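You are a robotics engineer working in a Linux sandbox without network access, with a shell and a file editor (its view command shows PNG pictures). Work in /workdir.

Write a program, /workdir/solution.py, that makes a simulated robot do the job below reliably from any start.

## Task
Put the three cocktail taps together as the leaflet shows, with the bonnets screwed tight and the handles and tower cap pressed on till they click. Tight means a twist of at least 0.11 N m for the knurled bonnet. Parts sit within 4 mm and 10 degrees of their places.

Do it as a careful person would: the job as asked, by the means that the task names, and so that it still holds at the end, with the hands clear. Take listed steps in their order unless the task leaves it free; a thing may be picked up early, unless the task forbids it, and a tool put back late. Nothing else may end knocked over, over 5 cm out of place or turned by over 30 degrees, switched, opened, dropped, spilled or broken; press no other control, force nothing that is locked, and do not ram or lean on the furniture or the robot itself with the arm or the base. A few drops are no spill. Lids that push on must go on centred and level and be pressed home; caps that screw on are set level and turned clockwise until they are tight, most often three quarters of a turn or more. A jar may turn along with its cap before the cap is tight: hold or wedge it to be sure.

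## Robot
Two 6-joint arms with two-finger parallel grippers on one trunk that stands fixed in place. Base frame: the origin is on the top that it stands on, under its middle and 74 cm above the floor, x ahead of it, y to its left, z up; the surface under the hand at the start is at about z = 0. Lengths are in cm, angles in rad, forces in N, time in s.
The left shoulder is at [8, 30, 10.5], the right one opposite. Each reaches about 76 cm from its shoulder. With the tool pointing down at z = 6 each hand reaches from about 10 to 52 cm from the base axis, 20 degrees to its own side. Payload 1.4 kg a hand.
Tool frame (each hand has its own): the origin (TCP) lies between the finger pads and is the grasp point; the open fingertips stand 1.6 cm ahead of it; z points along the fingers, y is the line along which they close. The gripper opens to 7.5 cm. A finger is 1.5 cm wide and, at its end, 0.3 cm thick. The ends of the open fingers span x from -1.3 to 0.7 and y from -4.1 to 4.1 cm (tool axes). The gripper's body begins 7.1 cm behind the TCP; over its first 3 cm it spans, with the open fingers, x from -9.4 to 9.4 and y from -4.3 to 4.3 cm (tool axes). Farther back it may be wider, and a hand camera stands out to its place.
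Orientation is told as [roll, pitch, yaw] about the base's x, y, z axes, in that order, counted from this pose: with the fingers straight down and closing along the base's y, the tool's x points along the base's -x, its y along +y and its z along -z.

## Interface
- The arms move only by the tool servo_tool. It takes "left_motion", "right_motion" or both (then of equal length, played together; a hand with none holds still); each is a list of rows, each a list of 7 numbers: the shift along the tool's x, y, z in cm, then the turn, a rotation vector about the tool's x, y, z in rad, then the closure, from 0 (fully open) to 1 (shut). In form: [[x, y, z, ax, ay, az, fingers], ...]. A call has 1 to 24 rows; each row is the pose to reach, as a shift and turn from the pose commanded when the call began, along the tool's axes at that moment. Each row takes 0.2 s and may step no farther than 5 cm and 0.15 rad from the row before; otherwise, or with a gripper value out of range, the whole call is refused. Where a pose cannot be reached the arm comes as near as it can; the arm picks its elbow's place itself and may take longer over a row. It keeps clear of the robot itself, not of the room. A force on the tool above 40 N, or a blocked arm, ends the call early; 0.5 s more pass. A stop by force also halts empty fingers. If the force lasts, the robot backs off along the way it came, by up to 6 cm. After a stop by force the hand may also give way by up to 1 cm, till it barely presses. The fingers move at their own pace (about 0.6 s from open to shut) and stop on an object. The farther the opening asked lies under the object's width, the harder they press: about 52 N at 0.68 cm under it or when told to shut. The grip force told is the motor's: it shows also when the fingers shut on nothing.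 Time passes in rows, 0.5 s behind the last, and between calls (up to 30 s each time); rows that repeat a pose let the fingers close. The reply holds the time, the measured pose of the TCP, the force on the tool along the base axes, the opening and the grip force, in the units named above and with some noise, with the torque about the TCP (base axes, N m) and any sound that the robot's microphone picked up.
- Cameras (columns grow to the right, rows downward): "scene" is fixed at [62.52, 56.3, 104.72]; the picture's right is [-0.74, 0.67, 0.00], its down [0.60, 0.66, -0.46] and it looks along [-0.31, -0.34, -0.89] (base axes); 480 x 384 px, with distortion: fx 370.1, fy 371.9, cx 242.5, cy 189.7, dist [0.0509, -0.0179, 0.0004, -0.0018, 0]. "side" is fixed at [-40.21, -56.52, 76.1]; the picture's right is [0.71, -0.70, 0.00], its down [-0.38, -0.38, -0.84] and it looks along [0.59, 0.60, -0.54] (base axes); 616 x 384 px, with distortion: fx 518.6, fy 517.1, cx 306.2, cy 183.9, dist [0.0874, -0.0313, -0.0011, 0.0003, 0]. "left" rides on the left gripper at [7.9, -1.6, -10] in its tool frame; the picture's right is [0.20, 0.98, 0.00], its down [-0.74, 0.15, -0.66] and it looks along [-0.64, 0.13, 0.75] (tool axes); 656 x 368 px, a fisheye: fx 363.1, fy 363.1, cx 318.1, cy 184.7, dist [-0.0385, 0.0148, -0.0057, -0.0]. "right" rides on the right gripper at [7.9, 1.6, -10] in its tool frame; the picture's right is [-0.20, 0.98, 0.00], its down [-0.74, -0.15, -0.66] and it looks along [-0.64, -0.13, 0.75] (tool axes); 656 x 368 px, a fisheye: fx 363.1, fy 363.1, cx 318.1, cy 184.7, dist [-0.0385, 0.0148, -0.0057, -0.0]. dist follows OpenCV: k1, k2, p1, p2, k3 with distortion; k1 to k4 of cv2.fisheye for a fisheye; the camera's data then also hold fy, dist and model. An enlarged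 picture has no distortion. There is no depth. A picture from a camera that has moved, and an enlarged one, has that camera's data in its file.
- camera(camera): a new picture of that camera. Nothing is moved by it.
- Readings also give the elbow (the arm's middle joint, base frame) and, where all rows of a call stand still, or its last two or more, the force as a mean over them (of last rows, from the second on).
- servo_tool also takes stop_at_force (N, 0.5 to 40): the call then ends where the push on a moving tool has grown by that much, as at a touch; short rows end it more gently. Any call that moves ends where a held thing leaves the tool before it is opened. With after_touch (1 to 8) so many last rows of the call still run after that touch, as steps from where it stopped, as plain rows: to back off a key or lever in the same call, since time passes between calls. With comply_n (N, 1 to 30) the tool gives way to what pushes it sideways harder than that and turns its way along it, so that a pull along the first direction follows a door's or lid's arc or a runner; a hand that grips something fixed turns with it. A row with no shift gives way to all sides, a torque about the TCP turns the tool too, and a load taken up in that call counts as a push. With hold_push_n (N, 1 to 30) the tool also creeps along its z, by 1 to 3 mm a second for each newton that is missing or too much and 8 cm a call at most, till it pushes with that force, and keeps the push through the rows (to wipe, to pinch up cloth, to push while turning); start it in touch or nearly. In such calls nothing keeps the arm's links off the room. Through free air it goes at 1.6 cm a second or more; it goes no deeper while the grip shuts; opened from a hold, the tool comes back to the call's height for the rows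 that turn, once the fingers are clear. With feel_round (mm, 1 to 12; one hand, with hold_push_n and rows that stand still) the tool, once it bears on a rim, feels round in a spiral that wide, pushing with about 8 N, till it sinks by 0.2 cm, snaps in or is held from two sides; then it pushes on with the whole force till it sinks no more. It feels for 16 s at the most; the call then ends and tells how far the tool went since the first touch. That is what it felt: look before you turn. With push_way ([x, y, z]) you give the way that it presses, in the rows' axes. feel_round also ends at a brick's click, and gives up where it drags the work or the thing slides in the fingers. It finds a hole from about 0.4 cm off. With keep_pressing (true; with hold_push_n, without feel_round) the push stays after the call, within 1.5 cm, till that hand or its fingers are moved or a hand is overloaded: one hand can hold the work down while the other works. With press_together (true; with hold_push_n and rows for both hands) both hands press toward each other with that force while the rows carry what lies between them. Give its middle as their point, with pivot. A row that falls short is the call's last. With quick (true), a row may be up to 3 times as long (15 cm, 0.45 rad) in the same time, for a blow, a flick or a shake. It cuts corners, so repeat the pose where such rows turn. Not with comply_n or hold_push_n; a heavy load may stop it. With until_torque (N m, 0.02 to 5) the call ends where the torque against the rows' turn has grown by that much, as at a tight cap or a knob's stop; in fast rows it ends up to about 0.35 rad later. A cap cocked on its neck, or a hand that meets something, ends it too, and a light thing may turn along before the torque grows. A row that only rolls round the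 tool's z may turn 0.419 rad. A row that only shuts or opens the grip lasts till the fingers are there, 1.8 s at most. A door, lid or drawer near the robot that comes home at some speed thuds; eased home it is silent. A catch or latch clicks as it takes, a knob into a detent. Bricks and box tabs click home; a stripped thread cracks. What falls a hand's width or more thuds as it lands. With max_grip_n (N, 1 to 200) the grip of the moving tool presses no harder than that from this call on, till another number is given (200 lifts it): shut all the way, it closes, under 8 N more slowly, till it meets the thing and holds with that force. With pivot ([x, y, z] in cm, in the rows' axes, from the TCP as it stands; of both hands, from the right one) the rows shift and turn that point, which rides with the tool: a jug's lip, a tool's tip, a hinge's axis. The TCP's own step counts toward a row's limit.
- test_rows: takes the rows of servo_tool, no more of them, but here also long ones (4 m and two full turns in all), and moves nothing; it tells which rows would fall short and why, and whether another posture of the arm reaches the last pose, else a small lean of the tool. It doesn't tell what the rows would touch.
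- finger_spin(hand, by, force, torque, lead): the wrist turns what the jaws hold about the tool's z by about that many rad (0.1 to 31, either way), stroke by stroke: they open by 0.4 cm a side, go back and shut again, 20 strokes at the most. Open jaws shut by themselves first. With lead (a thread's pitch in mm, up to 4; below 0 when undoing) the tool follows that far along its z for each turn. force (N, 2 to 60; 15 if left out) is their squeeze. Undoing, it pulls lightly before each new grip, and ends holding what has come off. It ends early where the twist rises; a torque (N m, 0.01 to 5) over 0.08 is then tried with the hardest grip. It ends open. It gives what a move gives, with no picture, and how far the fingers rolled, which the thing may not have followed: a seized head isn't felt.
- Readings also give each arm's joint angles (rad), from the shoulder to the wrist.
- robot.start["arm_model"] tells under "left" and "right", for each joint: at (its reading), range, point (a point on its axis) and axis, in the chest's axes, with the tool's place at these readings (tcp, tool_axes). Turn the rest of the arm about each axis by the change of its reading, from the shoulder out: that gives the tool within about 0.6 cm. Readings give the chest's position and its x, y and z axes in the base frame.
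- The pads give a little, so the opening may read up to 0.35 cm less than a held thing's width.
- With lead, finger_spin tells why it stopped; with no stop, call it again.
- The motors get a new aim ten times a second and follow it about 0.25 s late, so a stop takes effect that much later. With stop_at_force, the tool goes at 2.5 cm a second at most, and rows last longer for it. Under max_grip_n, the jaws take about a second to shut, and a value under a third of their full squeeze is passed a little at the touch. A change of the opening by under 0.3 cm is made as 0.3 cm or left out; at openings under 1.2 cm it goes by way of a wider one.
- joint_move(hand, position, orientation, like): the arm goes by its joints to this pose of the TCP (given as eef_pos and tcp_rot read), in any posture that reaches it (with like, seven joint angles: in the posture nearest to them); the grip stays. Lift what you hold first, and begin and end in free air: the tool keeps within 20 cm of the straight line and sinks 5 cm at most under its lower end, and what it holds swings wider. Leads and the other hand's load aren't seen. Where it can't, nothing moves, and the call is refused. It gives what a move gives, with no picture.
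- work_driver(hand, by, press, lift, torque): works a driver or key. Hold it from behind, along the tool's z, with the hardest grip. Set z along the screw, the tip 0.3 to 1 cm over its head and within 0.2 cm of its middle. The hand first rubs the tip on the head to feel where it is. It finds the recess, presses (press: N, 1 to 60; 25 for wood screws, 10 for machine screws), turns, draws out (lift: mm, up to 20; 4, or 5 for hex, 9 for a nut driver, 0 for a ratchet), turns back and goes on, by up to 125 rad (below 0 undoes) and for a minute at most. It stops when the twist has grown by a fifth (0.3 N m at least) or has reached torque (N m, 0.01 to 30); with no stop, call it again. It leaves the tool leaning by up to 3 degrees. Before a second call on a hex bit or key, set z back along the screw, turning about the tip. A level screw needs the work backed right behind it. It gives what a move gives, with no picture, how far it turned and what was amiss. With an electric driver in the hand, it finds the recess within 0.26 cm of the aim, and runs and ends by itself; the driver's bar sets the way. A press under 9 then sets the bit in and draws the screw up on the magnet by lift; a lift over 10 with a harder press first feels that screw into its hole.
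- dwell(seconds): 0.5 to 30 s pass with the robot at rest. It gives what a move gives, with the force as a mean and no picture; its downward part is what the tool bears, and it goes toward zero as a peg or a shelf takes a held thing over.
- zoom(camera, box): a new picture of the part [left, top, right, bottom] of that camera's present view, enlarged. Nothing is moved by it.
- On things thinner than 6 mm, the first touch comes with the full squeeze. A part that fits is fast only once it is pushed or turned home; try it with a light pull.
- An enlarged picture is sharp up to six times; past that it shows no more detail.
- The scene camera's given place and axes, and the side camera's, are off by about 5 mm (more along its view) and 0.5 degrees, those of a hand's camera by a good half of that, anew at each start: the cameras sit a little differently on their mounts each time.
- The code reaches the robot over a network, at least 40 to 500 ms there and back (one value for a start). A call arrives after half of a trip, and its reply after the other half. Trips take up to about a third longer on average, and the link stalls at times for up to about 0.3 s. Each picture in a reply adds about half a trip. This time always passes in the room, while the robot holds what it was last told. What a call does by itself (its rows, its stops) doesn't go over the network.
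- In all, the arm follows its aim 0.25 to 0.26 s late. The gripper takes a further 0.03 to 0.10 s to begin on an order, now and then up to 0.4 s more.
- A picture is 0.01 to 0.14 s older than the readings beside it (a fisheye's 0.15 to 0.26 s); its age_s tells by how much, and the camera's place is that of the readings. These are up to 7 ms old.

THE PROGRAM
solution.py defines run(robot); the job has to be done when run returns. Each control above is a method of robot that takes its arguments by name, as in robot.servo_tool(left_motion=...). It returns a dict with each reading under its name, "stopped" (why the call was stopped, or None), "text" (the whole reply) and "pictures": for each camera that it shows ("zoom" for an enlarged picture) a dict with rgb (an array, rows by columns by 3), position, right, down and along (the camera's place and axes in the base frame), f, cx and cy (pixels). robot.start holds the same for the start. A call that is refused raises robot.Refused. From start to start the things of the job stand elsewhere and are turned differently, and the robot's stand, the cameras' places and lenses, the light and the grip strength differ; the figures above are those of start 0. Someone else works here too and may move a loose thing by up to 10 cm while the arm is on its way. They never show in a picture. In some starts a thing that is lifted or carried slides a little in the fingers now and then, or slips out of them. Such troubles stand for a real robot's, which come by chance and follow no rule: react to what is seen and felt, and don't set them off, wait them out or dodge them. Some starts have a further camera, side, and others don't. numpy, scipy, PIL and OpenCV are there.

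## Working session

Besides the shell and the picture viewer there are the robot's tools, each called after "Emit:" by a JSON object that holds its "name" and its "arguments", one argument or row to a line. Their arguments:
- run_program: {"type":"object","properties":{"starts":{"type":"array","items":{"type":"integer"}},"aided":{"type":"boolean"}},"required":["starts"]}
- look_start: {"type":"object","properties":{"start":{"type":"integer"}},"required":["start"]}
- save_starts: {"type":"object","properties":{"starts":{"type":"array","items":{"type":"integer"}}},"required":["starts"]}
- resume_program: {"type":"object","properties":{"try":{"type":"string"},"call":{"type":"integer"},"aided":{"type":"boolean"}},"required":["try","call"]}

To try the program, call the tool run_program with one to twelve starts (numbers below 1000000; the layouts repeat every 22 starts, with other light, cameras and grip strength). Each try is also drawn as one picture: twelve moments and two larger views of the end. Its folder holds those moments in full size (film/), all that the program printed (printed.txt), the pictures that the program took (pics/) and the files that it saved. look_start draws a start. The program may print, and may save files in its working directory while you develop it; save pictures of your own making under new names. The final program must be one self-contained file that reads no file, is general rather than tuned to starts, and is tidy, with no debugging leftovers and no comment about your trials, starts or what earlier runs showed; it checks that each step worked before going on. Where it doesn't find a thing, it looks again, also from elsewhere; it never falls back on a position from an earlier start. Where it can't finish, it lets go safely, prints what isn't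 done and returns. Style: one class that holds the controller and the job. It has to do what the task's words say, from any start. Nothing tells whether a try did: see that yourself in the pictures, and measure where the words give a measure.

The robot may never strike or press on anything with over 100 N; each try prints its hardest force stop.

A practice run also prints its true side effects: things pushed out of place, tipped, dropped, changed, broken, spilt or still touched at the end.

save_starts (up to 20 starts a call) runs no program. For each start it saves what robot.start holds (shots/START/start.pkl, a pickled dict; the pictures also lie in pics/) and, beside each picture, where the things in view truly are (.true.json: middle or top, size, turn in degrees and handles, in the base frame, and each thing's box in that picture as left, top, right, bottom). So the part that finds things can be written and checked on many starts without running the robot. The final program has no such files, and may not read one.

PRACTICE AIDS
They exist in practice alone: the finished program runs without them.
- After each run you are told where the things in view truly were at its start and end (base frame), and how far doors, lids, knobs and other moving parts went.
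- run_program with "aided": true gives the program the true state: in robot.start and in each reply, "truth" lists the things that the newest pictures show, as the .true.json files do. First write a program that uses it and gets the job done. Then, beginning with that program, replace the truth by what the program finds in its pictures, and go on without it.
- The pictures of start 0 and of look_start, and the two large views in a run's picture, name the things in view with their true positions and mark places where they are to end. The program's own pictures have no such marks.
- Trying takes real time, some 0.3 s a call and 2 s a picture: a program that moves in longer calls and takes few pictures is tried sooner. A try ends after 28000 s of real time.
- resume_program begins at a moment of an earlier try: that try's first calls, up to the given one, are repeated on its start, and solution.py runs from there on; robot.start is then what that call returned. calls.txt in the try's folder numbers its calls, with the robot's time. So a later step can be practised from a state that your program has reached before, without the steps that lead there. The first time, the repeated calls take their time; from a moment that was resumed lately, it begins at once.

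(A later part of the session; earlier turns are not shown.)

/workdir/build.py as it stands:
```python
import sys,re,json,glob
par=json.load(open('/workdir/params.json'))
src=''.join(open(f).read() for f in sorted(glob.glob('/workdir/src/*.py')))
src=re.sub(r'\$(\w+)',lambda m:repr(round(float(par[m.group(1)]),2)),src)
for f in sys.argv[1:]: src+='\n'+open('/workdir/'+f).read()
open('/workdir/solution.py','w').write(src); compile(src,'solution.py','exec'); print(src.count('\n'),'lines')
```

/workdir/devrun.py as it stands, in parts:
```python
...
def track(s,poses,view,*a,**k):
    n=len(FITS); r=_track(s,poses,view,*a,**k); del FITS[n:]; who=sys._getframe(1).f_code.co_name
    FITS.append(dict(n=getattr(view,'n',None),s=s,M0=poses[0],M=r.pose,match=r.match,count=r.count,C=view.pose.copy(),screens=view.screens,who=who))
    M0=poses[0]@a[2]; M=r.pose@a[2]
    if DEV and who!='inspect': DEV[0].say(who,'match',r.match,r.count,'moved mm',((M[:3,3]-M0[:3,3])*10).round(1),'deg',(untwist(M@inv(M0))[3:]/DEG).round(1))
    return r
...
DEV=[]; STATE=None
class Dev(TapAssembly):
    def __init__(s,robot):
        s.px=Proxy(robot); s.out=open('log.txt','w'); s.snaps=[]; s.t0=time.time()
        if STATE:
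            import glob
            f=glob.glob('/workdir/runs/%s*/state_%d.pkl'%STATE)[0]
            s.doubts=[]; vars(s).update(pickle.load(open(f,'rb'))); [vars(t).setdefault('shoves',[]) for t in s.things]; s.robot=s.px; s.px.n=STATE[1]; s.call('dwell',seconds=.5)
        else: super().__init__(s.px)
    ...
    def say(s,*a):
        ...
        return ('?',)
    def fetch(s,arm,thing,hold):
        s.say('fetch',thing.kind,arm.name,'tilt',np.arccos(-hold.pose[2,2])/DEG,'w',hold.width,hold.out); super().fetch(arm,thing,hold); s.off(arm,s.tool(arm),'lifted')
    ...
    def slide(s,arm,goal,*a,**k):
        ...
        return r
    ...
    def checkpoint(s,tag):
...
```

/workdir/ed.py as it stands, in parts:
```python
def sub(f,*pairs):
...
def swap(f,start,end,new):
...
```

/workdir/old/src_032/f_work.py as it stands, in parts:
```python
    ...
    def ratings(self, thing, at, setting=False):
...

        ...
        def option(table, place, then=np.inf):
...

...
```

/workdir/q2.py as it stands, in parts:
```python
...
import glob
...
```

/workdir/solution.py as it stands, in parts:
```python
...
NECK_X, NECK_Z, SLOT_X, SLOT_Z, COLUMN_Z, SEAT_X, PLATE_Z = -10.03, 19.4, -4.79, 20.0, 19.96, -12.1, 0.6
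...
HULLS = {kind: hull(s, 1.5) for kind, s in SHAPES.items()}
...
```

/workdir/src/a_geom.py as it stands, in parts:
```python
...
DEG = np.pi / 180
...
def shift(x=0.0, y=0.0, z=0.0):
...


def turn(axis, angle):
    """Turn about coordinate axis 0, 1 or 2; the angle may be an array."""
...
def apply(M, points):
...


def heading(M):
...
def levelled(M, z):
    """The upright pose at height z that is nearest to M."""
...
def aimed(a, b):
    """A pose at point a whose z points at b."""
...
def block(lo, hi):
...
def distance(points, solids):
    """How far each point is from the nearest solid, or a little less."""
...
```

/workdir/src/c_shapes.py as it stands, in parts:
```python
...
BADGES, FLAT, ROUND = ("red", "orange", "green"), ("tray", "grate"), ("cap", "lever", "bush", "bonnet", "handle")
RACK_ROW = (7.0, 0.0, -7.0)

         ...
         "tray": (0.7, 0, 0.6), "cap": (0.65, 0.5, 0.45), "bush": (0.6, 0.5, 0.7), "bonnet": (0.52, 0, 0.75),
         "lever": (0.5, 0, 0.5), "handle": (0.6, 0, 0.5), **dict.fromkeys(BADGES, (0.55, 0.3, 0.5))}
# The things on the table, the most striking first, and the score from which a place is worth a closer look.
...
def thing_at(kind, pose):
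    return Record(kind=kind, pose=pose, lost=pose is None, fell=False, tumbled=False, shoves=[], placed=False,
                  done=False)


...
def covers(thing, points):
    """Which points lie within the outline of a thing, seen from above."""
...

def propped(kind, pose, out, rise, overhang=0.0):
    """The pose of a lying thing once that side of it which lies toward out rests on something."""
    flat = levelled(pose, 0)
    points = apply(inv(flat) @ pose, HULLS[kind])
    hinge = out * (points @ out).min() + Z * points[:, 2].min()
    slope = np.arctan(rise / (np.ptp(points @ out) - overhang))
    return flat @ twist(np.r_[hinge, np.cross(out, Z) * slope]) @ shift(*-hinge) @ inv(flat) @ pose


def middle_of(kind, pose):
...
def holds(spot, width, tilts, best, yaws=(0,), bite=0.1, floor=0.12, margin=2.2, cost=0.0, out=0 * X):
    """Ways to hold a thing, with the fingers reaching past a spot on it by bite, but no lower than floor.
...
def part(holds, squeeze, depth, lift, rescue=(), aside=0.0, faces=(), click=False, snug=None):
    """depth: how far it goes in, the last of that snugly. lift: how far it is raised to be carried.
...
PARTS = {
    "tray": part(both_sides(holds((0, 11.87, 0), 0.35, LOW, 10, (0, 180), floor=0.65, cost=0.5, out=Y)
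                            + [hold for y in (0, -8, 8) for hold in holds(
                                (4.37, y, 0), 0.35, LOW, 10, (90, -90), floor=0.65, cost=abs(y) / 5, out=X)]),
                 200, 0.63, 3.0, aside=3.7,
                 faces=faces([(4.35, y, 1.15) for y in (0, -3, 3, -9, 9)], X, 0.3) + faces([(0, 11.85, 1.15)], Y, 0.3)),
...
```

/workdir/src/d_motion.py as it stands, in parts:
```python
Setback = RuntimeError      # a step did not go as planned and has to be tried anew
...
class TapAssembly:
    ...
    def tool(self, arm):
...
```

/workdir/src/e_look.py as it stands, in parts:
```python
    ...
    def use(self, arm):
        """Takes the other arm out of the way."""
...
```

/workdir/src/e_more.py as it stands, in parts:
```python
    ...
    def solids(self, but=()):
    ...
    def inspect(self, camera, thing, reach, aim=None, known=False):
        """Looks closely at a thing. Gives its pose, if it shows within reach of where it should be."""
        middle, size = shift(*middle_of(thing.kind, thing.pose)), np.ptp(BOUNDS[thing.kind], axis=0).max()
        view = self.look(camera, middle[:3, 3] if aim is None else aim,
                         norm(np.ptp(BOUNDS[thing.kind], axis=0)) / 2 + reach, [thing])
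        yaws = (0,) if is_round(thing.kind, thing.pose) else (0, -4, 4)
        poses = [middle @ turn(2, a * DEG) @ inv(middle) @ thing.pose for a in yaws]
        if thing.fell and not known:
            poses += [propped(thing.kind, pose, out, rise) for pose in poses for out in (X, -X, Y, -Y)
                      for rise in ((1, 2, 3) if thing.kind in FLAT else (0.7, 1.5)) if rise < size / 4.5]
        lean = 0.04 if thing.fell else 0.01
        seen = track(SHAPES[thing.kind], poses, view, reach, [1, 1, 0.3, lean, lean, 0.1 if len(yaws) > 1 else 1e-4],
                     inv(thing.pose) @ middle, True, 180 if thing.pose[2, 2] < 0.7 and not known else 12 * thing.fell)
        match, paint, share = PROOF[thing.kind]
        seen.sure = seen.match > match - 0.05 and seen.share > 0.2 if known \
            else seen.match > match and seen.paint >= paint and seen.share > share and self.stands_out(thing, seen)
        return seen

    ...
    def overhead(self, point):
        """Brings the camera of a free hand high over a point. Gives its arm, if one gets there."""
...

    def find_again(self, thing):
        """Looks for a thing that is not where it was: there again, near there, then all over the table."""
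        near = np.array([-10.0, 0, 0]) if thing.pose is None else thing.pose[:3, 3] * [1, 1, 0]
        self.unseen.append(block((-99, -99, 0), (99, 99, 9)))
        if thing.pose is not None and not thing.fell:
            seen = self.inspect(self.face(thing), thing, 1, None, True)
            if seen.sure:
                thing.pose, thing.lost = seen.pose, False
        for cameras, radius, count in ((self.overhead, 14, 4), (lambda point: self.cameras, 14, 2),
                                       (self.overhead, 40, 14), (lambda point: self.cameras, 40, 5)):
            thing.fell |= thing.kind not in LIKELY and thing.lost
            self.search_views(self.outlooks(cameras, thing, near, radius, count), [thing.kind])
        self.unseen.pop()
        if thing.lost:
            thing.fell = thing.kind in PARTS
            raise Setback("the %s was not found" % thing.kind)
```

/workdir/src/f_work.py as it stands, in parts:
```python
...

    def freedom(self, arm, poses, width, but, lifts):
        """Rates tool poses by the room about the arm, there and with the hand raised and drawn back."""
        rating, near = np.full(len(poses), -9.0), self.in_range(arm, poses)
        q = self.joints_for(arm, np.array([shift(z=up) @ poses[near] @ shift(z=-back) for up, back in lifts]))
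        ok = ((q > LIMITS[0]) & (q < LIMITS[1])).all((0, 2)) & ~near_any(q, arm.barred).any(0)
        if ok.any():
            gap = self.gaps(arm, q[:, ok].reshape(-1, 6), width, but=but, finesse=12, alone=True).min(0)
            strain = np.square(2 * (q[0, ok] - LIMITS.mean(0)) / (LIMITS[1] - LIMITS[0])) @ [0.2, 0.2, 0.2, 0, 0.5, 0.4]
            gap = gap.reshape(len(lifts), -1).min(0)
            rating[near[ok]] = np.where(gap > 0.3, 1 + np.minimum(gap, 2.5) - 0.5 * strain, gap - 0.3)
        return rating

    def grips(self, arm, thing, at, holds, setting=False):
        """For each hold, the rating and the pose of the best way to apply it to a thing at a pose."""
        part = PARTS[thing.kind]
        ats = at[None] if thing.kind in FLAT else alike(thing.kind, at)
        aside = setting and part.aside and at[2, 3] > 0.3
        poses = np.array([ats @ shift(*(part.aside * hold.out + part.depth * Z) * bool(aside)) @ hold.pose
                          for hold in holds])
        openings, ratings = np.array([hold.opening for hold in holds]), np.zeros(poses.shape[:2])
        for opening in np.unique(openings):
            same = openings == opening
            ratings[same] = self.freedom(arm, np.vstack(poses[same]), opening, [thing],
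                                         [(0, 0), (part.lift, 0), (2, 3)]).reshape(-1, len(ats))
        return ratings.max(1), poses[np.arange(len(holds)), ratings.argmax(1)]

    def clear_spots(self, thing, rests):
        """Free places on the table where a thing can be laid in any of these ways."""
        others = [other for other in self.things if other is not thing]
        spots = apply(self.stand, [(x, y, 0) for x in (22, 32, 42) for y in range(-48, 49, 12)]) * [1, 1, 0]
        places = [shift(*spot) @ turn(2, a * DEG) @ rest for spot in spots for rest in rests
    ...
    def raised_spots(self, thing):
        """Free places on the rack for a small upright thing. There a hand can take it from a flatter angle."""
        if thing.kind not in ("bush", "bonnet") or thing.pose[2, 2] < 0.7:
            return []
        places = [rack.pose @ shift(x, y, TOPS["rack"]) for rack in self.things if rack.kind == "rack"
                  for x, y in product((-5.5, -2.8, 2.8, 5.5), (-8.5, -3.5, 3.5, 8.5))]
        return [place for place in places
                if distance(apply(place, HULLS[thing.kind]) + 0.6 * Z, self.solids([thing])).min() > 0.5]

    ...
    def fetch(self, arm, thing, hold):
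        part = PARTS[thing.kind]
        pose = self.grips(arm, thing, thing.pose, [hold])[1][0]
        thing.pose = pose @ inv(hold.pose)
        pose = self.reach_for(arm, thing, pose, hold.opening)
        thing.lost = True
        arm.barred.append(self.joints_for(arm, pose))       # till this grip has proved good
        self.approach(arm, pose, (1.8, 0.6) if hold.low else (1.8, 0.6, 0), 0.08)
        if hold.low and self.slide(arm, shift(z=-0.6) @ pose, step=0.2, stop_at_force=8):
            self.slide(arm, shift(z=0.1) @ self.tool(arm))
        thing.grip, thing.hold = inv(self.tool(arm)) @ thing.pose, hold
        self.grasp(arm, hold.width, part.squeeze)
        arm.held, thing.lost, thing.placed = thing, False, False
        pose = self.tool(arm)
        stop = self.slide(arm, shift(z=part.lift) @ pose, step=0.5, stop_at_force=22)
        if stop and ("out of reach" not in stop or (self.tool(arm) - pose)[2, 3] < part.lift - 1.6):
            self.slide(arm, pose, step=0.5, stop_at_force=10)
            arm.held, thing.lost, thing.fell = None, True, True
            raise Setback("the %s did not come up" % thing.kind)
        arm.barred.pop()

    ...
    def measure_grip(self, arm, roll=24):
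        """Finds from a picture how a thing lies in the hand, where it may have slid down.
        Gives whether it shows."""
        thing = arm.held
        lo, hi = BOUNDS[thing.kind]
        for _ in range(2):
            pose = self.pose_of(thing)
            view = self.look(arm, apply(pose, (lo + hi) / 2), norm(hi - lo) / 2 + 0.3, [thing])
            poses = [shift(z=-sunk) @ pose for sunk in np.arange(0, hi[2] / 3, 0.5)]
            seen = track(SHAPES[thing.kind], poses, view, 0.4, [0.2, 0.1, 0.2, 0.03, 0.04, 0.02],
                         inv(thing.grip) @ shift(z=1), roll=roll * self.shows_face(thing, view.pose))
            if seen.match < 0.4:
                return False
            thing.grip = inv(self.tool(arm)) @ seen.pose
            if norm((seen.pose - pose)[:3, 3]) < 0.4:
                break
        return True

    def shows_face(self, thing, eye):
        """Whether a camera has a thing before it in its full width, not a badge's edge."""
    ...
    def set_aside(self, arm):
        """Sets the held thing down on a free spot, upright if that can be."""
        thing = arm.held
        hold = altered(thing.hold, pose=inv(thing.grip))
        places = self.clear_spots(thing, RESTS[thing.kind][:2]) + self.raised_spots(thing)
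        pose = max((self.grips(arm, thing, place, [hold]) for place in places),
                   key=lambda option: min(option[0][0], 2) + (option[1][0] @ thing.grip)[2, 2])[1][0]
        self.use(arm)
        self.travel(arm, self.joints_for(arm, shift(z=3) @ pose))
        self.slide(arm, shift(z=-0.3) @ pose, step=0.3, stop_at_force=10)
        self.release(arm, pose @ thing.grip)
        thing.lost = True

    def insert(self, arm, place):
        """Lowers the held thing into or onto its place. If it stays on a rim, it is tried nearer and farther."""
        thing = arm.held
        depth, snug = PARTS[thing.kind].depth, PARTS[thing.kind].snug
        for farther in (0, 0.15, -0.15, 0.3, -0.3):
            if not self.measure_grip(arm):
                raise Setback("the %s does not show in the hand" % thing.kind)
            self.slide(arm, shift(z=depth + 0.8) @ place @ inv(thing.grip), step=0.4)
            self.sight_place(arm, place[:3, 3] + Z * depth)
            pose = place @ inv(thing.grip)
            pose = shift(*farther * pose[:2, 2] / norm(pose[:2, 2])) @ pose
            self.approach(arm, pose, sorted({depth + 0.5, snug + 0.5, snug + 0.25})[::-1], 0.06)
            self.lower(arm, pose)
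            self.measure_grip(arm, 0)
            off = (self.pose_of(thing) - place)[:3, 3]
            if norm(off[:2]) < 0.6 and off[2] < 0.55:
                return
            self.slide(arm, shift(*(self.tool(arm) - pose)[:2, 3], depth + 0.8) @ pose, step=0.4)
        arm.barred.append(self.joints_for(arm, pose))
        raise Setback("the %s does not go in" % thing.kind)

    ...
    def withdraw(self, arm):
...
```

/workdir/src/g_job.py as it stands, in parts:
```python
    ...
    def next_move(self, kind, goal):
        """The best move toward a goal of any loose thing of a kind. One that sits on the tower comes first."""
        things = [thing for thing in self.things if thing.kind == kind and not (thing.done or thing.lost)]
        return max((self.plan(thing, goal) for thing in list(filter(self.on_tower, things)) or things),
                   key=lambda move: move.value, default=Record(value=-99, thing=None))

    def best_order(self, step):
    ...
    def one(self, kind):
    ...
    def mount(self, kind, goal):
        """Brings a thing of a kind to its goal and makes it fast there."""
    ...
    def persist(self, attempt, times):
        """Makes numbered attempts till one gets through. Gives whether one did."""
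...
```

```bash
cd /workdir && cp -r src old/src_046 && cat > e1.py <<'E'
from ed import sub, swap
sub('src/f_work.py',
('''    def freedom(self, arm, poses, width, but, lifts):''','''    def freedom(self, arm, poses, width, but, lifts, finesse=12):'''),
('''but=but, finesse=12, alone=True).min(0)''','''but=but, finesse=finesse, alone=True).min(0)'''),
('''                                         [(0, 0), (part.lift, 0), (2, 3)]).reshape(-1, len(ats))
''','''                                         [(0, 0), (part.lift, 0), (2, 3)]).reshape(-1, len(ats))
        if thing.kind in SMALL and at[2, 3] < 3:        # amid other things the fingers want room at their sides
            free = ratings > 0
            sides = [self.freedom(arm, poses[free], width, [thing], [(0.6, 0)], 0.75)
                     for width in (holds[0].opening, holds[0].width)]
            ratings[free] *= np.where(np.min(sides, 0) > 0, 1, 0.3)
'''),
('''        if thing.kind not in ("bush", "bonnet") or thing.pose[2, 2] < 0.7:''','''        if thing.kind not in SMALL or thing.pose[2, 2] < 0.7:'''),
('''            self.slide(arm, shift(z=0.1) @ self.tool(arm))
''','''            self.slide(arm, shift(z=0.1) @ self.tool(arm))
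        if norm((self.tool(arm) - pose)[:3, 3]) > 0.7:
            self.withdraw(arm)
            raise Setback("the %s hand does not get down to the %s" % (arm.name, thing.kind))
'''),
('''                return False
            thing.grip = inv(self.tool(arm)) @ seen.pose
''','''                return False
            if seen.share < 0.4:        # too little of it shows to tell how far off it is
                before, now = middle_of(thing.kind, pose), middle_of(thing.kind, seen.pose)
                ray = aimed(before, view.pose[:3, 3])[:3, 2]
                seen.pose = shift(*ray * (ray @ (before - now))) @ seen.pose
            thing.grip = inv(self.tool(arm)) @ seen.pose
'''),
('''        pose = max((self.grips(arm, thing, place, [hold]) for place in places),
                   key=lambda option: min(option[0][0], 2) + (option[1][0] @ thing.grip)[2, 2])[1][0]
        self.use(arm)
''','''        for up in (0, 0.8, 1.6):        # where the fingers stand out under it, it is let go that much above the spot
            options = [np.array(self.grips(arm, thing, shift(z=up) @ place, [hold]), object)[:, 0] for place in places]
            options = [(min(rating, 2) + (pose @ thing.grip)[2, 2], pose) for rating, pose in options if rating > 0]
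            if options:
                break
        else:
            raise Setback("there is no room to set the %s down" % thing.kind)
        pose = max(options, key=lambda option: option[0])[1]
        self.use(arm)
'''.replace('''[np.array(self.grips(arm, thing, shift(z=up) @ place, [hold]), object)[:, 0] for place in places]
            options = [(min(rating, 2) + (pose @ thing.grip)[2, 2], pose) for rating, pose in options if rating > 0]''','''[(min(rating, 2) + (pose @ thing.grip)[2, 2], pose) for place in places
                       for rating, pose in zip(*self.grips(arm, thing, shift(z=up) @ place, [hold])) if rating > 0]''')),
('''        depth, snug = PARTS[thing.kind].depth, PARTS[thing.kind].snug
''','''        depth, snug, lift = PARTS[thing.kind].depth, PARTS[thing.kind].snug, PARTS[thing.kind].lift
'''),
('''            self.slide(arm, shift(z=depth + 0.8) @ place @ inv(thing.grip), step=0.4)
''','''            if self.freedom(arm, place[None] @ inv(thing.grip), thing.hold.width, [], [(0, 0)], 1)[0] < -0.8:
                raise Setback("the %s lies so in the fingers that the hand has no room" % thing.kind)
            self.slide(arm, shift(z=depth + 0.8) @ place @ inv(thing.grip), step=0.4)
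'''),
('''[:2, 3], depth + 0.8) @ pose, step=0.4)''','''[:2, 3], lift) @ pose, step=0.4)'''),
)
sub('src/c_shapes.py',
('''RACK_ROW = (7.0, 0.0, -7.0)''','''SMALL = ("bush", "bonnet")
RACK_ROW = (7.0, 0.0, -7.0)'''),
('''         "lever": (0.5, 0, 0.5), "handle": (0.6, 0, 0.5), **dict.fromkeys(BADGES, (0.55, 0.3, 0.5))}''',
'''         "rack": (0.68, 0, 0), "lever": (0.53, 0, 0.5), "handle": (0.6, 0, 0.5),
         **dict.fromkeys(BADGES, (0.55, 0.3, 0.5))}'''),
('''fell=False, tumbled=False, shoves=[], placed=False,
                  done=False)''','''fell=False, tumbled=False, searches=0, shoves=[],
                  placed=False, done=False)'''),
)
sub('src/e_more.py',
('''        lean = 0.04 if thing.fell else 0.01
''','''        elif thing.kind == "lever" and thing.lost and not thing.fell:       # it may lean in its hole
            poses += [levelled(thing.pose, 1.1) @ turn(2, a * DEG) @ turn(1, slant * DEG) @ shift(z=-0.6)
                      for a in range(0, 360, 30) for slant in (0, 10, 20)]
        lean = 0.04 if thing.fell or len(poses) > 3 else 0.01
'''),
('''    def find_again(self, thing):
        """Looks for a thing that is not where it was: there again, near there, then all over the table."""
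        near = np.array([-10.0, 0, 0]) if thing.pose is None else thing.pose[:3, 3] * [1, 1, 0]
        self.unseen.append(block((-99, -99, 0), (99, 99, 9)))
        if thing.pose is not None and not thing.fell:
''','''    def follow_rack(self, rack, missed):
        """The rack is loose. If a thing is missed in it, finds the rack anew and takes all that it holds along."""
        load = [thing for thing in self.things
                if thing.pose is not None and thing.pose[2, 3] < 3 and covers(rack, thing.pose[None, :3, 3])[0]]
        for camera in self.overhead(rack.pose[:3, 3]) + self.cameras if any(t is missed for t in load) else ():
            seen = self.inspect(camera, rack, 11, None, True)
            if seen.sure:
                move = levelled(seen.pose, 0) @ inv(rack.pose)
                for thing in load:
                    thing.pose = move @ thing.pose
                return

    def find_again(self, thing):
        """Looks for a thing that is not where it was: there again, near there, then all over the table."""
        if thing.searches > 3:
            raise Setback("the %s is nowhere to be seen" % thing.kind)
        self.unseen.append(block((-99, -99, 0), (99, 99, 9)))
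        for rack in self.things:
            if rack.kind == "rack":
                self.follow_rack(rack, thing)
        near = np.array([-10.0, 0, 0]) if thing.pose is None else thing.pose[:3, 3] * [1, 1, 0]
        if thing.pose is not None and not thing.fell:
'''),
('''            thing.fell = thing.kind in PARTS
''','''            thing.fell, thing.searches = thing.kind in PARTS, thing.searches + 1
'''),
)
sub('src/g_job.py',
('''        things = [thing for thing in self.things if thing.kind == kind and not (thing.done or thing.lost)]
''','''        things = [thing for thing in self.things if thing.kind == kind and not (thing.done or thing.lost)]
        for arm in self.arms:
            arm.drift = np.eye(4)
'''))
sub('devrun.py',("[vars(t).setdefault('shoves',[]) for t in s.things]","[vars(t).setdefault('searches',0) for t in s.things]"),
("    def fetch(s,arm,thing,hold):","""    def follow_rack(s,rack,missed):
        a=rack.pose; super().follow_rack(rack,missed)
        if rack.pose is not a: s.say('RACK moved',(rack.pose-a)[:3,3],heading(inv(a)@rack.pose)/DEG)
    def lower(s,arm,pose):
        s.say('  room',s.freedom(arm,pose[None],arm.held.hold.width,[],[(0,0)],1)[0]); return super().lower(arm,pose)
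    def fetch(s,arm,thing,hold):"""),
("if DEV and who!='inspect': DEV[0].say(who,'match',r.match,r.count,","if DEV and who!='inspect': DEV[0].say(who,'match',r.match,r.count,'sh',r.share,"))
E
python3 e1.py && cat x9.py && cat study3.py | head -30 && grep -n "def loadpic" -A14 dev.py; grep -n "def runpics" -A12 dev.py
```

```text
STATE=('037_start76',429)
def experiment(d):
    def go(n):
        for kind,goal in d.todo[:1]:
            d.say('STEP',kind,goal[:3,3]); d.mount(kind,goal); d.checkpoint('done '+kind)
        # the fallen one next
    d.persist(go,1)
    for t in d.things:
        if t.kind=='handle' and not t.done: 
            m=d.plan(t,d.todo[-1][1]); d.say('plan',t.pose[:3,3],t.lost,t.tumbled,m.value,m.final)
    print('LEFT',[k for k,g in d.todo])
from dev import *
import dev
def world(run):
    T=load_class(); d=T.__new__(T); f=min(glob.glob('/workdir/runs/'+run+'/state_*.pkl'),key=lambda f:int(f.split('_')[-1][:-4])); vars(d).update(pickle.load(open(f,'rb')))
    for t in d.things: t.tumbled=getattr(t,'tumbled',False); t.shoves=[]
    for a in d.arms: a.barred=[]; a.read=chain(d.parking(a))[6]; a.drift=np.eye(4)
    d.room=[np.array([[-1.0, 0, 0, -TABLE[1][0]]]), np.array([[0, -1.0, 0, -TABLE[1][1]]])] + moved(d.stand, [cone(4.5, 0, 4.5, 10), rod((0, 0, 7), (-25, 0, 66), 3)] + [S for y in (30, -30) for S in moved(shift(6, y), [cone(4, 0, 6.5, 16), block((-3.6, -10, 0), (3.6, 10, 0.2))])])
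    d.reply={'left_width':7.5,'right_width':7.5,'t':0}
    return d
def name(m):
    k=m.thing.kind; h=m.hold
    return '%s%d%s%s(%.1f)'%(m.arm.name[0],round(np.arccos(-h.pose[2,2])/DEG),'R' if k in BADGES and h.width>2 else 'x' if k=='tray' and h.out[0] else '','' if m.final else '>',m.value)
def sim(d,kind,goal,routes=True):
    out=[]; d.piece=None
    for hop in range(6):
        t0=time.time(); m=d.next_move(kind,goal)
        if m.value<-9: out.append('NONE'); break
        s=name(m); d.piece=t=m.thing; arm=m.arm
        if routes:
            try:
                pose=d.grips(arm,t,t.pose,[m.hold])[1][0]; t.pose=pose@inv(m.hold.pose); arm.width=m.hold.opening
                d.route(arm,d.parking(arm),d.joints_for(arm,shift(z=2)@pose@shift(z=-3)))
                t.grip=inv(m.hold.pose); t.hold=m.hold; arm.held=t
                p2=d.grips(arm,t,m.place,[m.hold],True)[1][0]; L=PARTS[kind].lift
                p=d.route(arm,d.joints_for(arm,shift(z=L)@pose),d.joints_for(arm,shift(z=L)@p2))
                P=d.frames(arm,spaced(p,3))[6]@t.grip; tl=np.arccos(np.clip(P[:,:3,2]@P[-1,:3,2],-1,1).min())/DEG
                if tl>25: s+='~%d'%tl
            except dev.Setback as e: s+='!ROUTE'
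            arm.held=None; arm.width=7.5
        if time.time()-t0>12: s+='[%ds]'%(time.time()-t0)
72:def loadpic(f):
73-    j=json.load(open(f[:-4]+'.json')); j['rgb']=cv2.imread(f)[:,:,::-1]; return make_view(j)
74-def runpics(run):
75-    L=pickle.load(open(run+'/log.pkl','rb')); zs=[e[0] for e in L['log'] if e[1]=='zoom']
76-    return L,dict(zip(zs,sorted(glob.glob(run+'/pics/*_zoom.png'),key=lambda f:int(f.split('/')[-1].split('_')[0]))[-len(zs):]))
77-def laststate(run):
78-    T=load_class(); d=T.__new__(T); f=max(glob.glob(run+'/state_*.pkl'),key=lambda f:int(f.split('_')[-1][:-4])); vars(d).update(pickle.load(open(f,'rb'))); return d
79-def replay(d,L,P,n,but=()):
80-    """the view of call n, situated as things are in d"""
81-    v=loadpic(P[n]); v.n=n; d.reply=[e[3] for e in L['log'] if e[0]<=n and 't' in e[3]][-1]
82-    for a in d.arms: a.read=read_pose(d.reply,a.name)
83-    sn=next((s for s in L['snaps'] if s['n']==n),None)
84-    if sn: v.arm=next(a for a in d.arms if a.name==sn['hand']); v.arm.read=sn['told']@inv(v.arm.mount); v.joints=d.joints(v.arm)
85-    else: v.pose=next(c for c in d.cameras if c.name==next(e[2]['camera'] for e in L['log'] if e[0]==n)).pose
86-    return d.situate(v,but)
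74:def runpics(run):
75-    L=pickle.load(open(run+'/log.pkl','rb')); zs=[e[0] for e in L['log'] if e[1]=='zoom']
76-    return L,dict(zip(zs,sorted(glob.glob(run+'/pics/*_zoom.png'),key=lambda f:int(f.split('/')[-1].split('_')[0]))[-len(zs):]))
77-def laststate(run):
78-    T=load_class(); d=T.__new__(T); f=max(glob.glob(run+'/state_*.pkl'),key=lambda f:int(f.split('_')[-1][:-4])); vars(d).update(pickle.load(open(f,'rb'))); return d
79-def replay(d,L,P,n,but=()):
80-    """the view of call n, situated as things are in d"""
81-    v=loadpic(P[n]); v.n=n; d.reply=[e[3] for e in L['log'] if e[0]<=n and 't' in e[3]][-1]
82-    for a in d.arms: a.read=read_pose(d.reply,a.name)
83-    sn=next((s for s in L['snaps'] if s['n']==n),None)
84-    if sn: v.arm=next(a for a in d.arms if a.name==sn['hand']); v.arm.read=sn['told']@inv(v.arm.mount); v.joints=d.joints(v.arm)
85-    else: v.pose=next(c for c in d.cameras if c.name==next(e[2]['camera'] for e in L['log'] if e[0]==n)).pose
86-    return d.situate(v,but)
```

```bash
cd /workdir && cat > e1.py <<'E'
from ed import sub, swap
sub('src/f_work.py',
('''            if self.freedom(arm, place[None] @ inv(thing.grip), thing.hold.width, [], [(0, 0)], 1)[0] < -0.8:
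                raise Setback("the %s lies so in the fingers that the hand has no room" % thing.kind)
''',''))
swap('src/e_more.py','    def follow_rack(','    def find_again(','''    def follow_rack(self, rack):
        """The rack is loose. Finds it anew, and takes along all that it holds."""
        load = [thing for thing in self.things if stands_in(thing, rack)]
        for camera in self.overhead(rack.pose[:3, 3]) + self.cameras:
            seen = self.inspect(camera, rack, 11, None, True)
            if seen.sure:
                move = levelled(seen.pose, 0) @ inv(rack.pose)
                for thing in load:
                    thing.pose = move @ thing.pose
                return

''')
sub('src/e_more.py',('''            if rack.kind == "rack":
                self.follow_rack(rack, thing)
''','''            if rack.kind == "rack" and stands_in(thing, rack):
                self.follow_rack(rack)
'''))
sub('src/c_shapes.py',('''def propped(''','''def stands_in(thing, rack):
    return thing.pose is not None and thing.pose[2, 3] < 3 and covers(rack, thing.pose[None, :3, 3])[0]


def propped('''))
sub('devrun.py',("def follow_rack(s,rack,missed):","def follow_rack(s,rack):"),("super().follow_rack(rack,missed)","super().follow_rack(rack)"))
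E
python3 e1.py && cat x6.py && cat > x9.py <<'E'
STATE=('046_start119',838)
def experiment(d):
    d.piece=None
    def go(n):
        for kind,goal in list(d.todo)[:5]:
            d.say('STEP',kind,goal[:3,3]); d.mount(kind,goal); d.checkpoint('done '+kind)
    d.persist(go,1)
    print('LEFT',[k for k,g in d.todo])
E
cat st5.py; (OMP_NUM_THREADS=1 timeout 280 python3 st5.py 9 9 2>&1 | tail -12) & (OMP_NUM_THREADS=1 timeout 280 python3 st5.py 16 9 2>&1 | tail -12); wait
```

```text
def experiment(d):
    if not STATE: assert d.persist(d.get_ready,3) and d.persist(d.survey,4); d.checkpoint('ready')
    def go(n):
        for step in STEPS:
            step=[(k,g) for k,g in step if any(k==k2 and norm((g-g2)[:3,3])<1 for k2,g2 in d.todo)]
            for kind,goal in (d.best_order(step) if len(step)>1 else step):
                d.say('STEP',kind,goal[:3,3]); d.mount(kind,goal); d.checkpoint('done '+kind)
    d.persist(go,1); d.persist(d.stand_back,4); print('LEFT',[k for k,g in d.todo])
from study3 import *
def truthworld(S,tower=(50.5,-9.3,-90)):
    d=world('035_start53'); d.doubts=[]; old=d.stand; d.stand=inv(shift(*tower[:2])@turn(2,tower[2]*DEG))
    d.room=d.room[:2]+moved(d.stand@inv(old),d.room[2:]); d.sounds=[]
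    for a in d.arms: a.flaws=USUAL_FLAWS; a.sights=[]
    T=truths(S,d.stand); rack=T[-1].pose
    if rack[0,0]<0: rack=rack@turn(2,np.pi)
    d.things=d.things[:2]+[thing_at('rack',rack)]
    for t in T[:-1]:
        if t.kind in BADGES: d.things+=[thing_at(k,shift(*t.pose[:2,3],1.4)@turn(2,heading(rack))@shift(x,0,z)) for k,x,z in ((t.kind,0,0),('handle',5.2,0),('lever',-5.2,-.9))]
        elif t.kind not in('handle','lever'): d.things.append(thing_at(t.kind,levelled(t.pose,0)))
    if sum(t.kind=='bonnet' for t in d.things)<3: d.things.append(thing_at('bonnet',d.stand@shift(12,17.6)))
    return d
def shoves(d,kind,goal):
    t=next(t for t in d.things if t.kind==kind and not t.done); B=inv(d.stand)
    def push(thing,p,f):
        tip=apply(B@p.begin,1.5*Z); print('   push',p.arm.name,'drag' if p.way[2] else 'side','tip',tip.round(1),'r %.1f'%norm(tip[:2]-d.footing(p.arm)[:2,3]),'z',(B@p.begin)[:3,2].round(2),'way',(B[:3,:3]@p.move).round(1),'v %.1f'%p.value,'q',d.joints_for(p.arm,p.begin).round(2),end=' ')
    d.push=push
    for n in range(9):
        t0=time.time(); m=d.plan(t,goal)
        if m.value>-9: return True
        try: d.shove(t,goal)
        except dev.Setback as e: print('  ',e,round(time.time()-t0)); t.lost=t.fell=False; return False
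        t.lost=t.fell=False; print('->',(B@t.pose)[:2,3].round(1),round(heading(B@t.pose)/DEG)+90,round(time.time()-t0),flush=True)
if __name__=='__main__':
    d=truthworld(int(sys.argv[1])); N=int(sys.argv[2])
    for step in STEPS[:N]:
        for kind,goal in (d.best_order(step) if len(step)>1 else step):
            if kind in FLAT+('cap',): shoves(d,kind,goal)
            print(sim(d,kind,goal),flush=True)
   push left drag tip [64.5 17.3  2.5] r 59.8 z [ 0.56 -0.32 -0.77] way [-11.9   1.2   0. ] v 3.4 q [-0.16  0.86  0.78  0.81  0.23  0.28] -> [61.7 13.8] -10 13
gra:l30(1.3)
cap:r45(2.7),p3.1
red:l55R>(-0.8),l90R(0.4)
ora:l55R>(1.4),l70R(2.6)
gre:l55R(3.1)
lev:l55(1.9)
bus:l30>(-0.3)[16s],l55(0.9)[19s]
bon:l35>(-0.3)[18s],l58(0.8)[20s],sl7
han:l65(2.8),p3.4
lev:l45(3.2)
lev:l35(3.5)
   push left side tip [69.6 14.9  1.6] r 65.3 z [ 0.66 -0.05 -0.75] way [-0.3  9.   0. ] v 1.9 q [-0.21  1.07  0.47  0.85 -0.09 -0.82] -> [75.9 17.2] -25 14
   push left side tip [67.  21.1  1.6] r 61.6 z [ 0.62 -0.17 -0.77] way [-5.4  2.6  0. ] v 2.0 q [-0.13  0.94  0.69  0.79  0.09  0.1 ] -> [70.5 19.8] -25 7
tra:l40x(0.1)
   push right side tip [68.9 -8.   2.7] r 66.7 z [ 0.54  0.71 -0.45] way [-0.9  2.9  0. ] v -0.3 q [ 0.16  1.1   0.6   0.45 -0.66  0.13] -> [78.2 -2. ] 6 191
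```

```bash
cd /workdir && cat > q6.py <<'E'
from q2 import *
d=load('046_start119',578)
for a in d.arms: a.drift=np.eye(4); a.barred=[]
rack=d.one('rack'); arm=d.arms[0]
for kind,z in (('bush',19.4),('bonnet',19.1)):
    t=next(t for t in d.things if t.kind==kind); H=PARTS[kind].holds
    goal=d.grips(arm,t,shift(NECK_X,7.8,z),H,True)[0]; take=d.grips(arm,t,t.pose,H)[0]
    print(kind,'goal',[(round(np.arccos(-h.pose[2,2])/DEG),round(g,1)) for h,g in zip(H,goal) if g>0])
    Hg=[h for h,g in zip(H,goal) if g>0]; Ht=[h for h,g in zip(H,take) if g>1]
    ys=(-9.3,-8.5,-5,-3.5,-2,0,2,3.5,5,8.5,9.3)
    print('   ',ys)
    for x in (-6.3,-5.5,-4,-2.8,2.8,5.5,6.3):
        row=[]
        for y in ys:
            P=rack.pose@shift(x,y,1.4)
            if distance(apply(P,HULLS[kind])+.6*Z,d.solids([t])).min()<.5: row.append('   .   '); continue
            row.append('%3.1f/%3.1f'%(max(d.grips(arm,t,P,Ht)[0].max(),0),max(d.grips(arm,t,P,Hg)[0].max(),0)))
        print(x,*row)
E
OMP_NUM_THREADS=1 timeout 500 python3 q6.py
```

```text
bush goal [(55, np.float64(3.5)), (60, np.float64(3.5)), (70, np.float64(3.5)), (57, np.float64(3.5))]
    (-9.3, -8.5, -5, -3.5, -2, 0, 2, 3.5, 5, 8.5, 9.3)
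-6.3 3.5/1.6    .    3.4/1.5 3.4/1.6 3.5/1.6 3.5/1.6 3.5/1.6 3.5/1.6 3.5/1.6    .    1.0/0.0
-5.5 3.4/1.6    .    3.4/1.4 3.4/1.5 3.5/1.6 3.5/1.6 3.5/1.6 3.5/1.6 3.5/1.6    .    1.0/0.0
-4 3.3/1.4    .    1.0/0.5 3.5/1.4 3.5/1.5 3.5/1.6 3.5/1.6 3.5/1.5 0.6/0.0    .    1.0/0.4
-2.8 2.8/0.4 1.0/0.4 1.0/0.5 3.5/1.4 3.5/1.6 3.5/1.5 3.5/1.6 3.2/0.5 1.0/0.0 1.0/0.5 1.0/0.5
2.8 0.0/0.0 0.0/0.0 0.0/0.0 0.0/0.0 0.0/0.0 0.0/0.0 0.0/0.0 0.0/0.0 0.0/0.0 0.0/0.0 0.0/0.0
5.5 0.0/0.0    .       .    0.0/0.0    .       .       .    0.0/0.0    .       .    0.0/0.0
6.3 0.0/0.0    .    0.0/0.0 0.0/0.0 0.0/0.0    .    0.0/0.0 0.0/0.0 0.0/0.0    .    0.0/0.0
bonnet goal [(55, np.float64(3.5)), (60, np.float64(3.5)), (70, np.float64(3.5)), (56, np.float64(3.5)), (58, np.float64(3.5))]
    (-9.3, -8.5, -5, -3.5, -2, 0, 2, 3.5, 5, 8.5, 9.3)
-6.3 3.5/2.0    .    3.4/1.9 3.4/1.9 3.5/2.0 3.5/2.0 3.5/2.0 3.5/2.0 3.5/1.6    .    1.0/0.0
-5.5    .       .       .    3.4/1.9 3.5/2.0 3.5/2.0 3.5/2.0 3.5/2.0    .       .       .   
-4 2.7/0.5    .    3.1/1.5 3.4/1.9 3.5/2.0 3.5/2.0 3.5/2.0 3.5/1.6 1.0/0.4    .    2.7/0.6
-2.8 2.8/0.5 1.0/0.4 1.0/0.6 2.1/0.6 3.5/2.0 3.5/2.0 3.5/0.4 2.0/0.0 1.0/0.0 1.0/0.6 1.0/0.6
2.8 0.0/0.4 0.0/0.6 0.0/0.4 0.0/0.5 0.0/0.5    .    0.0/0.5 0.0/0.5 0.0/0.5 0.0/0.6 0.0/0.4
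5.5    .       .       .    0.0/0.0    .       .       .    0.0/0.0    .       .       .   
6.3    .       .       .    0.0/0.0    .       .       .    0.0/0.0    .       .       .   
```

```bash
cd /workdir && python3 build.py devrun.py x9.py && python3 -c "import ast;ast.parse(open('solution.py').read())" && head -3 x9.py
```

```text
2419 lines
STATE=('046_start119',838)
def experiment(d):
    d.piece=None
```

Emit:
{"name": "resume_program", "arguments": {
  "try": "046_start119",
  "call": 838,
  "aided": true
}}

```text
start 119: the program ran to its end; ended at 3344 s after 630 calls; force stops 1, the hardest at 40 N; side effects: none; picture: runs/047_start119/film.png
truly, at the start (base frame, cm): drip tray middle [79.0, 12.0, 1.1], turned -178.0 degrees; drip grate middle [78.4, -2.8, 1.6], turned -163.0 degrees; negroni badge middle [24.2, -18.6, 4.7], turned 164.0 degrees; valve lever middle [32.3, -15.6, 2.8], turned 164.0 degrees; nylon bush middle [45.8, 19.6, 0.5], turned 176.0 degrees; spritz badge middle [17.4, -16.7, 4.7], turned 164.0 degrees; valve lever middle [25.6, -13.6, 2.8], turned 164.0 degrees; nylon bush middle [19.5, 6.8, 0.5], turned -147.0 degrees; mojito badge middle [30.9, -20.6, 4.7], turned 164.0 degrees; valve lever middle [18.9, -11.7, 2.8], turned 164.0 degrees; nylon bush middle [26.5, -1.7, 0.5], turned -144.0 degrees; tower cap middle [70.6, -17.1, 1.5], turned 176.0 degrees; knurled bonnet middle [21.7, -1.9, 1.1], turned -154.0 degrees; tap handle middle [29.4, -25.6, 5.5], turned 164.0 degrees; knurled bonnet middle [23.0, 15.6, 1.1], turned -168.0 degrees; tap handle middle [22.7, -23.6, 5.5], turned 164.0 degrees
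truly, at the end (base frame, cm): drip tray middle [50.6, 2.7, 1.7], turned 179.0 degrees; drip grate middle [50.5, 2.6, 2.6], turned 179.0 degrees; negroni badge middle [58.3, -4.5, 21.9], turned 179.0 degrees; nylon bush middle [58.3, 0.7, 19.9], turned 107.0 degrees; spritz badge middle [50.5, -4.5, 21.9], turned 179.0 degrees; valve lever middle [58.3, 0.7, 20.1], turned -173.0 degrees; nylon bush middle [42.7, 0.6, 19.9], turned -107.0 degrees; mojito badge middle [42.7, -4.6, 21.9], turned 179.0 degrees; valve lever middle [42.7, 0.7, 20.1], turned -163.0 degrees; nylon bush middle [50.4, 0.6, 19.9], turned -97.0 degrees; tower cap middle [50.5, -9.3, 20.5], turned -174.0 degrees; knurled bonnet middle [58.3, 0.7, 19.7], turned -122.0 degrees; tap handle middle [31.0, -25.9, 5.5], turned 164.0 degrees; knurled bonnet middle [50.4, 0.5, 20.5], turned -140.0 degrees; tap handle middle [24.3, -24.0, 5.5], turned 165.0 degrees; knurled bonnet middle [11.7, 17.6, 1.1], turned 163.0 degrees
949 the bonnet has not sunk into its place
952 the bonnet is not where it was
1087 the bonnet was not found
1224 the bonnet was not found
1341 the bonnet was not found
1468 the bonnet was not found
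1468 the bonnet is nowhere to be seen
1468 the bonnet is nowhere to be seen
1468 the bonnet is nowhere to be seen
1468 the bonnet is nowhere to be seen
1468 the bonnet is nowhere to be seen
1468 the bonnet is nowhere to be seen
1468 the bonnet could not be mounted
LEFT ['bonnet', 'bonnet', 'handle', 'handle']
calls 1468 real 1907
```

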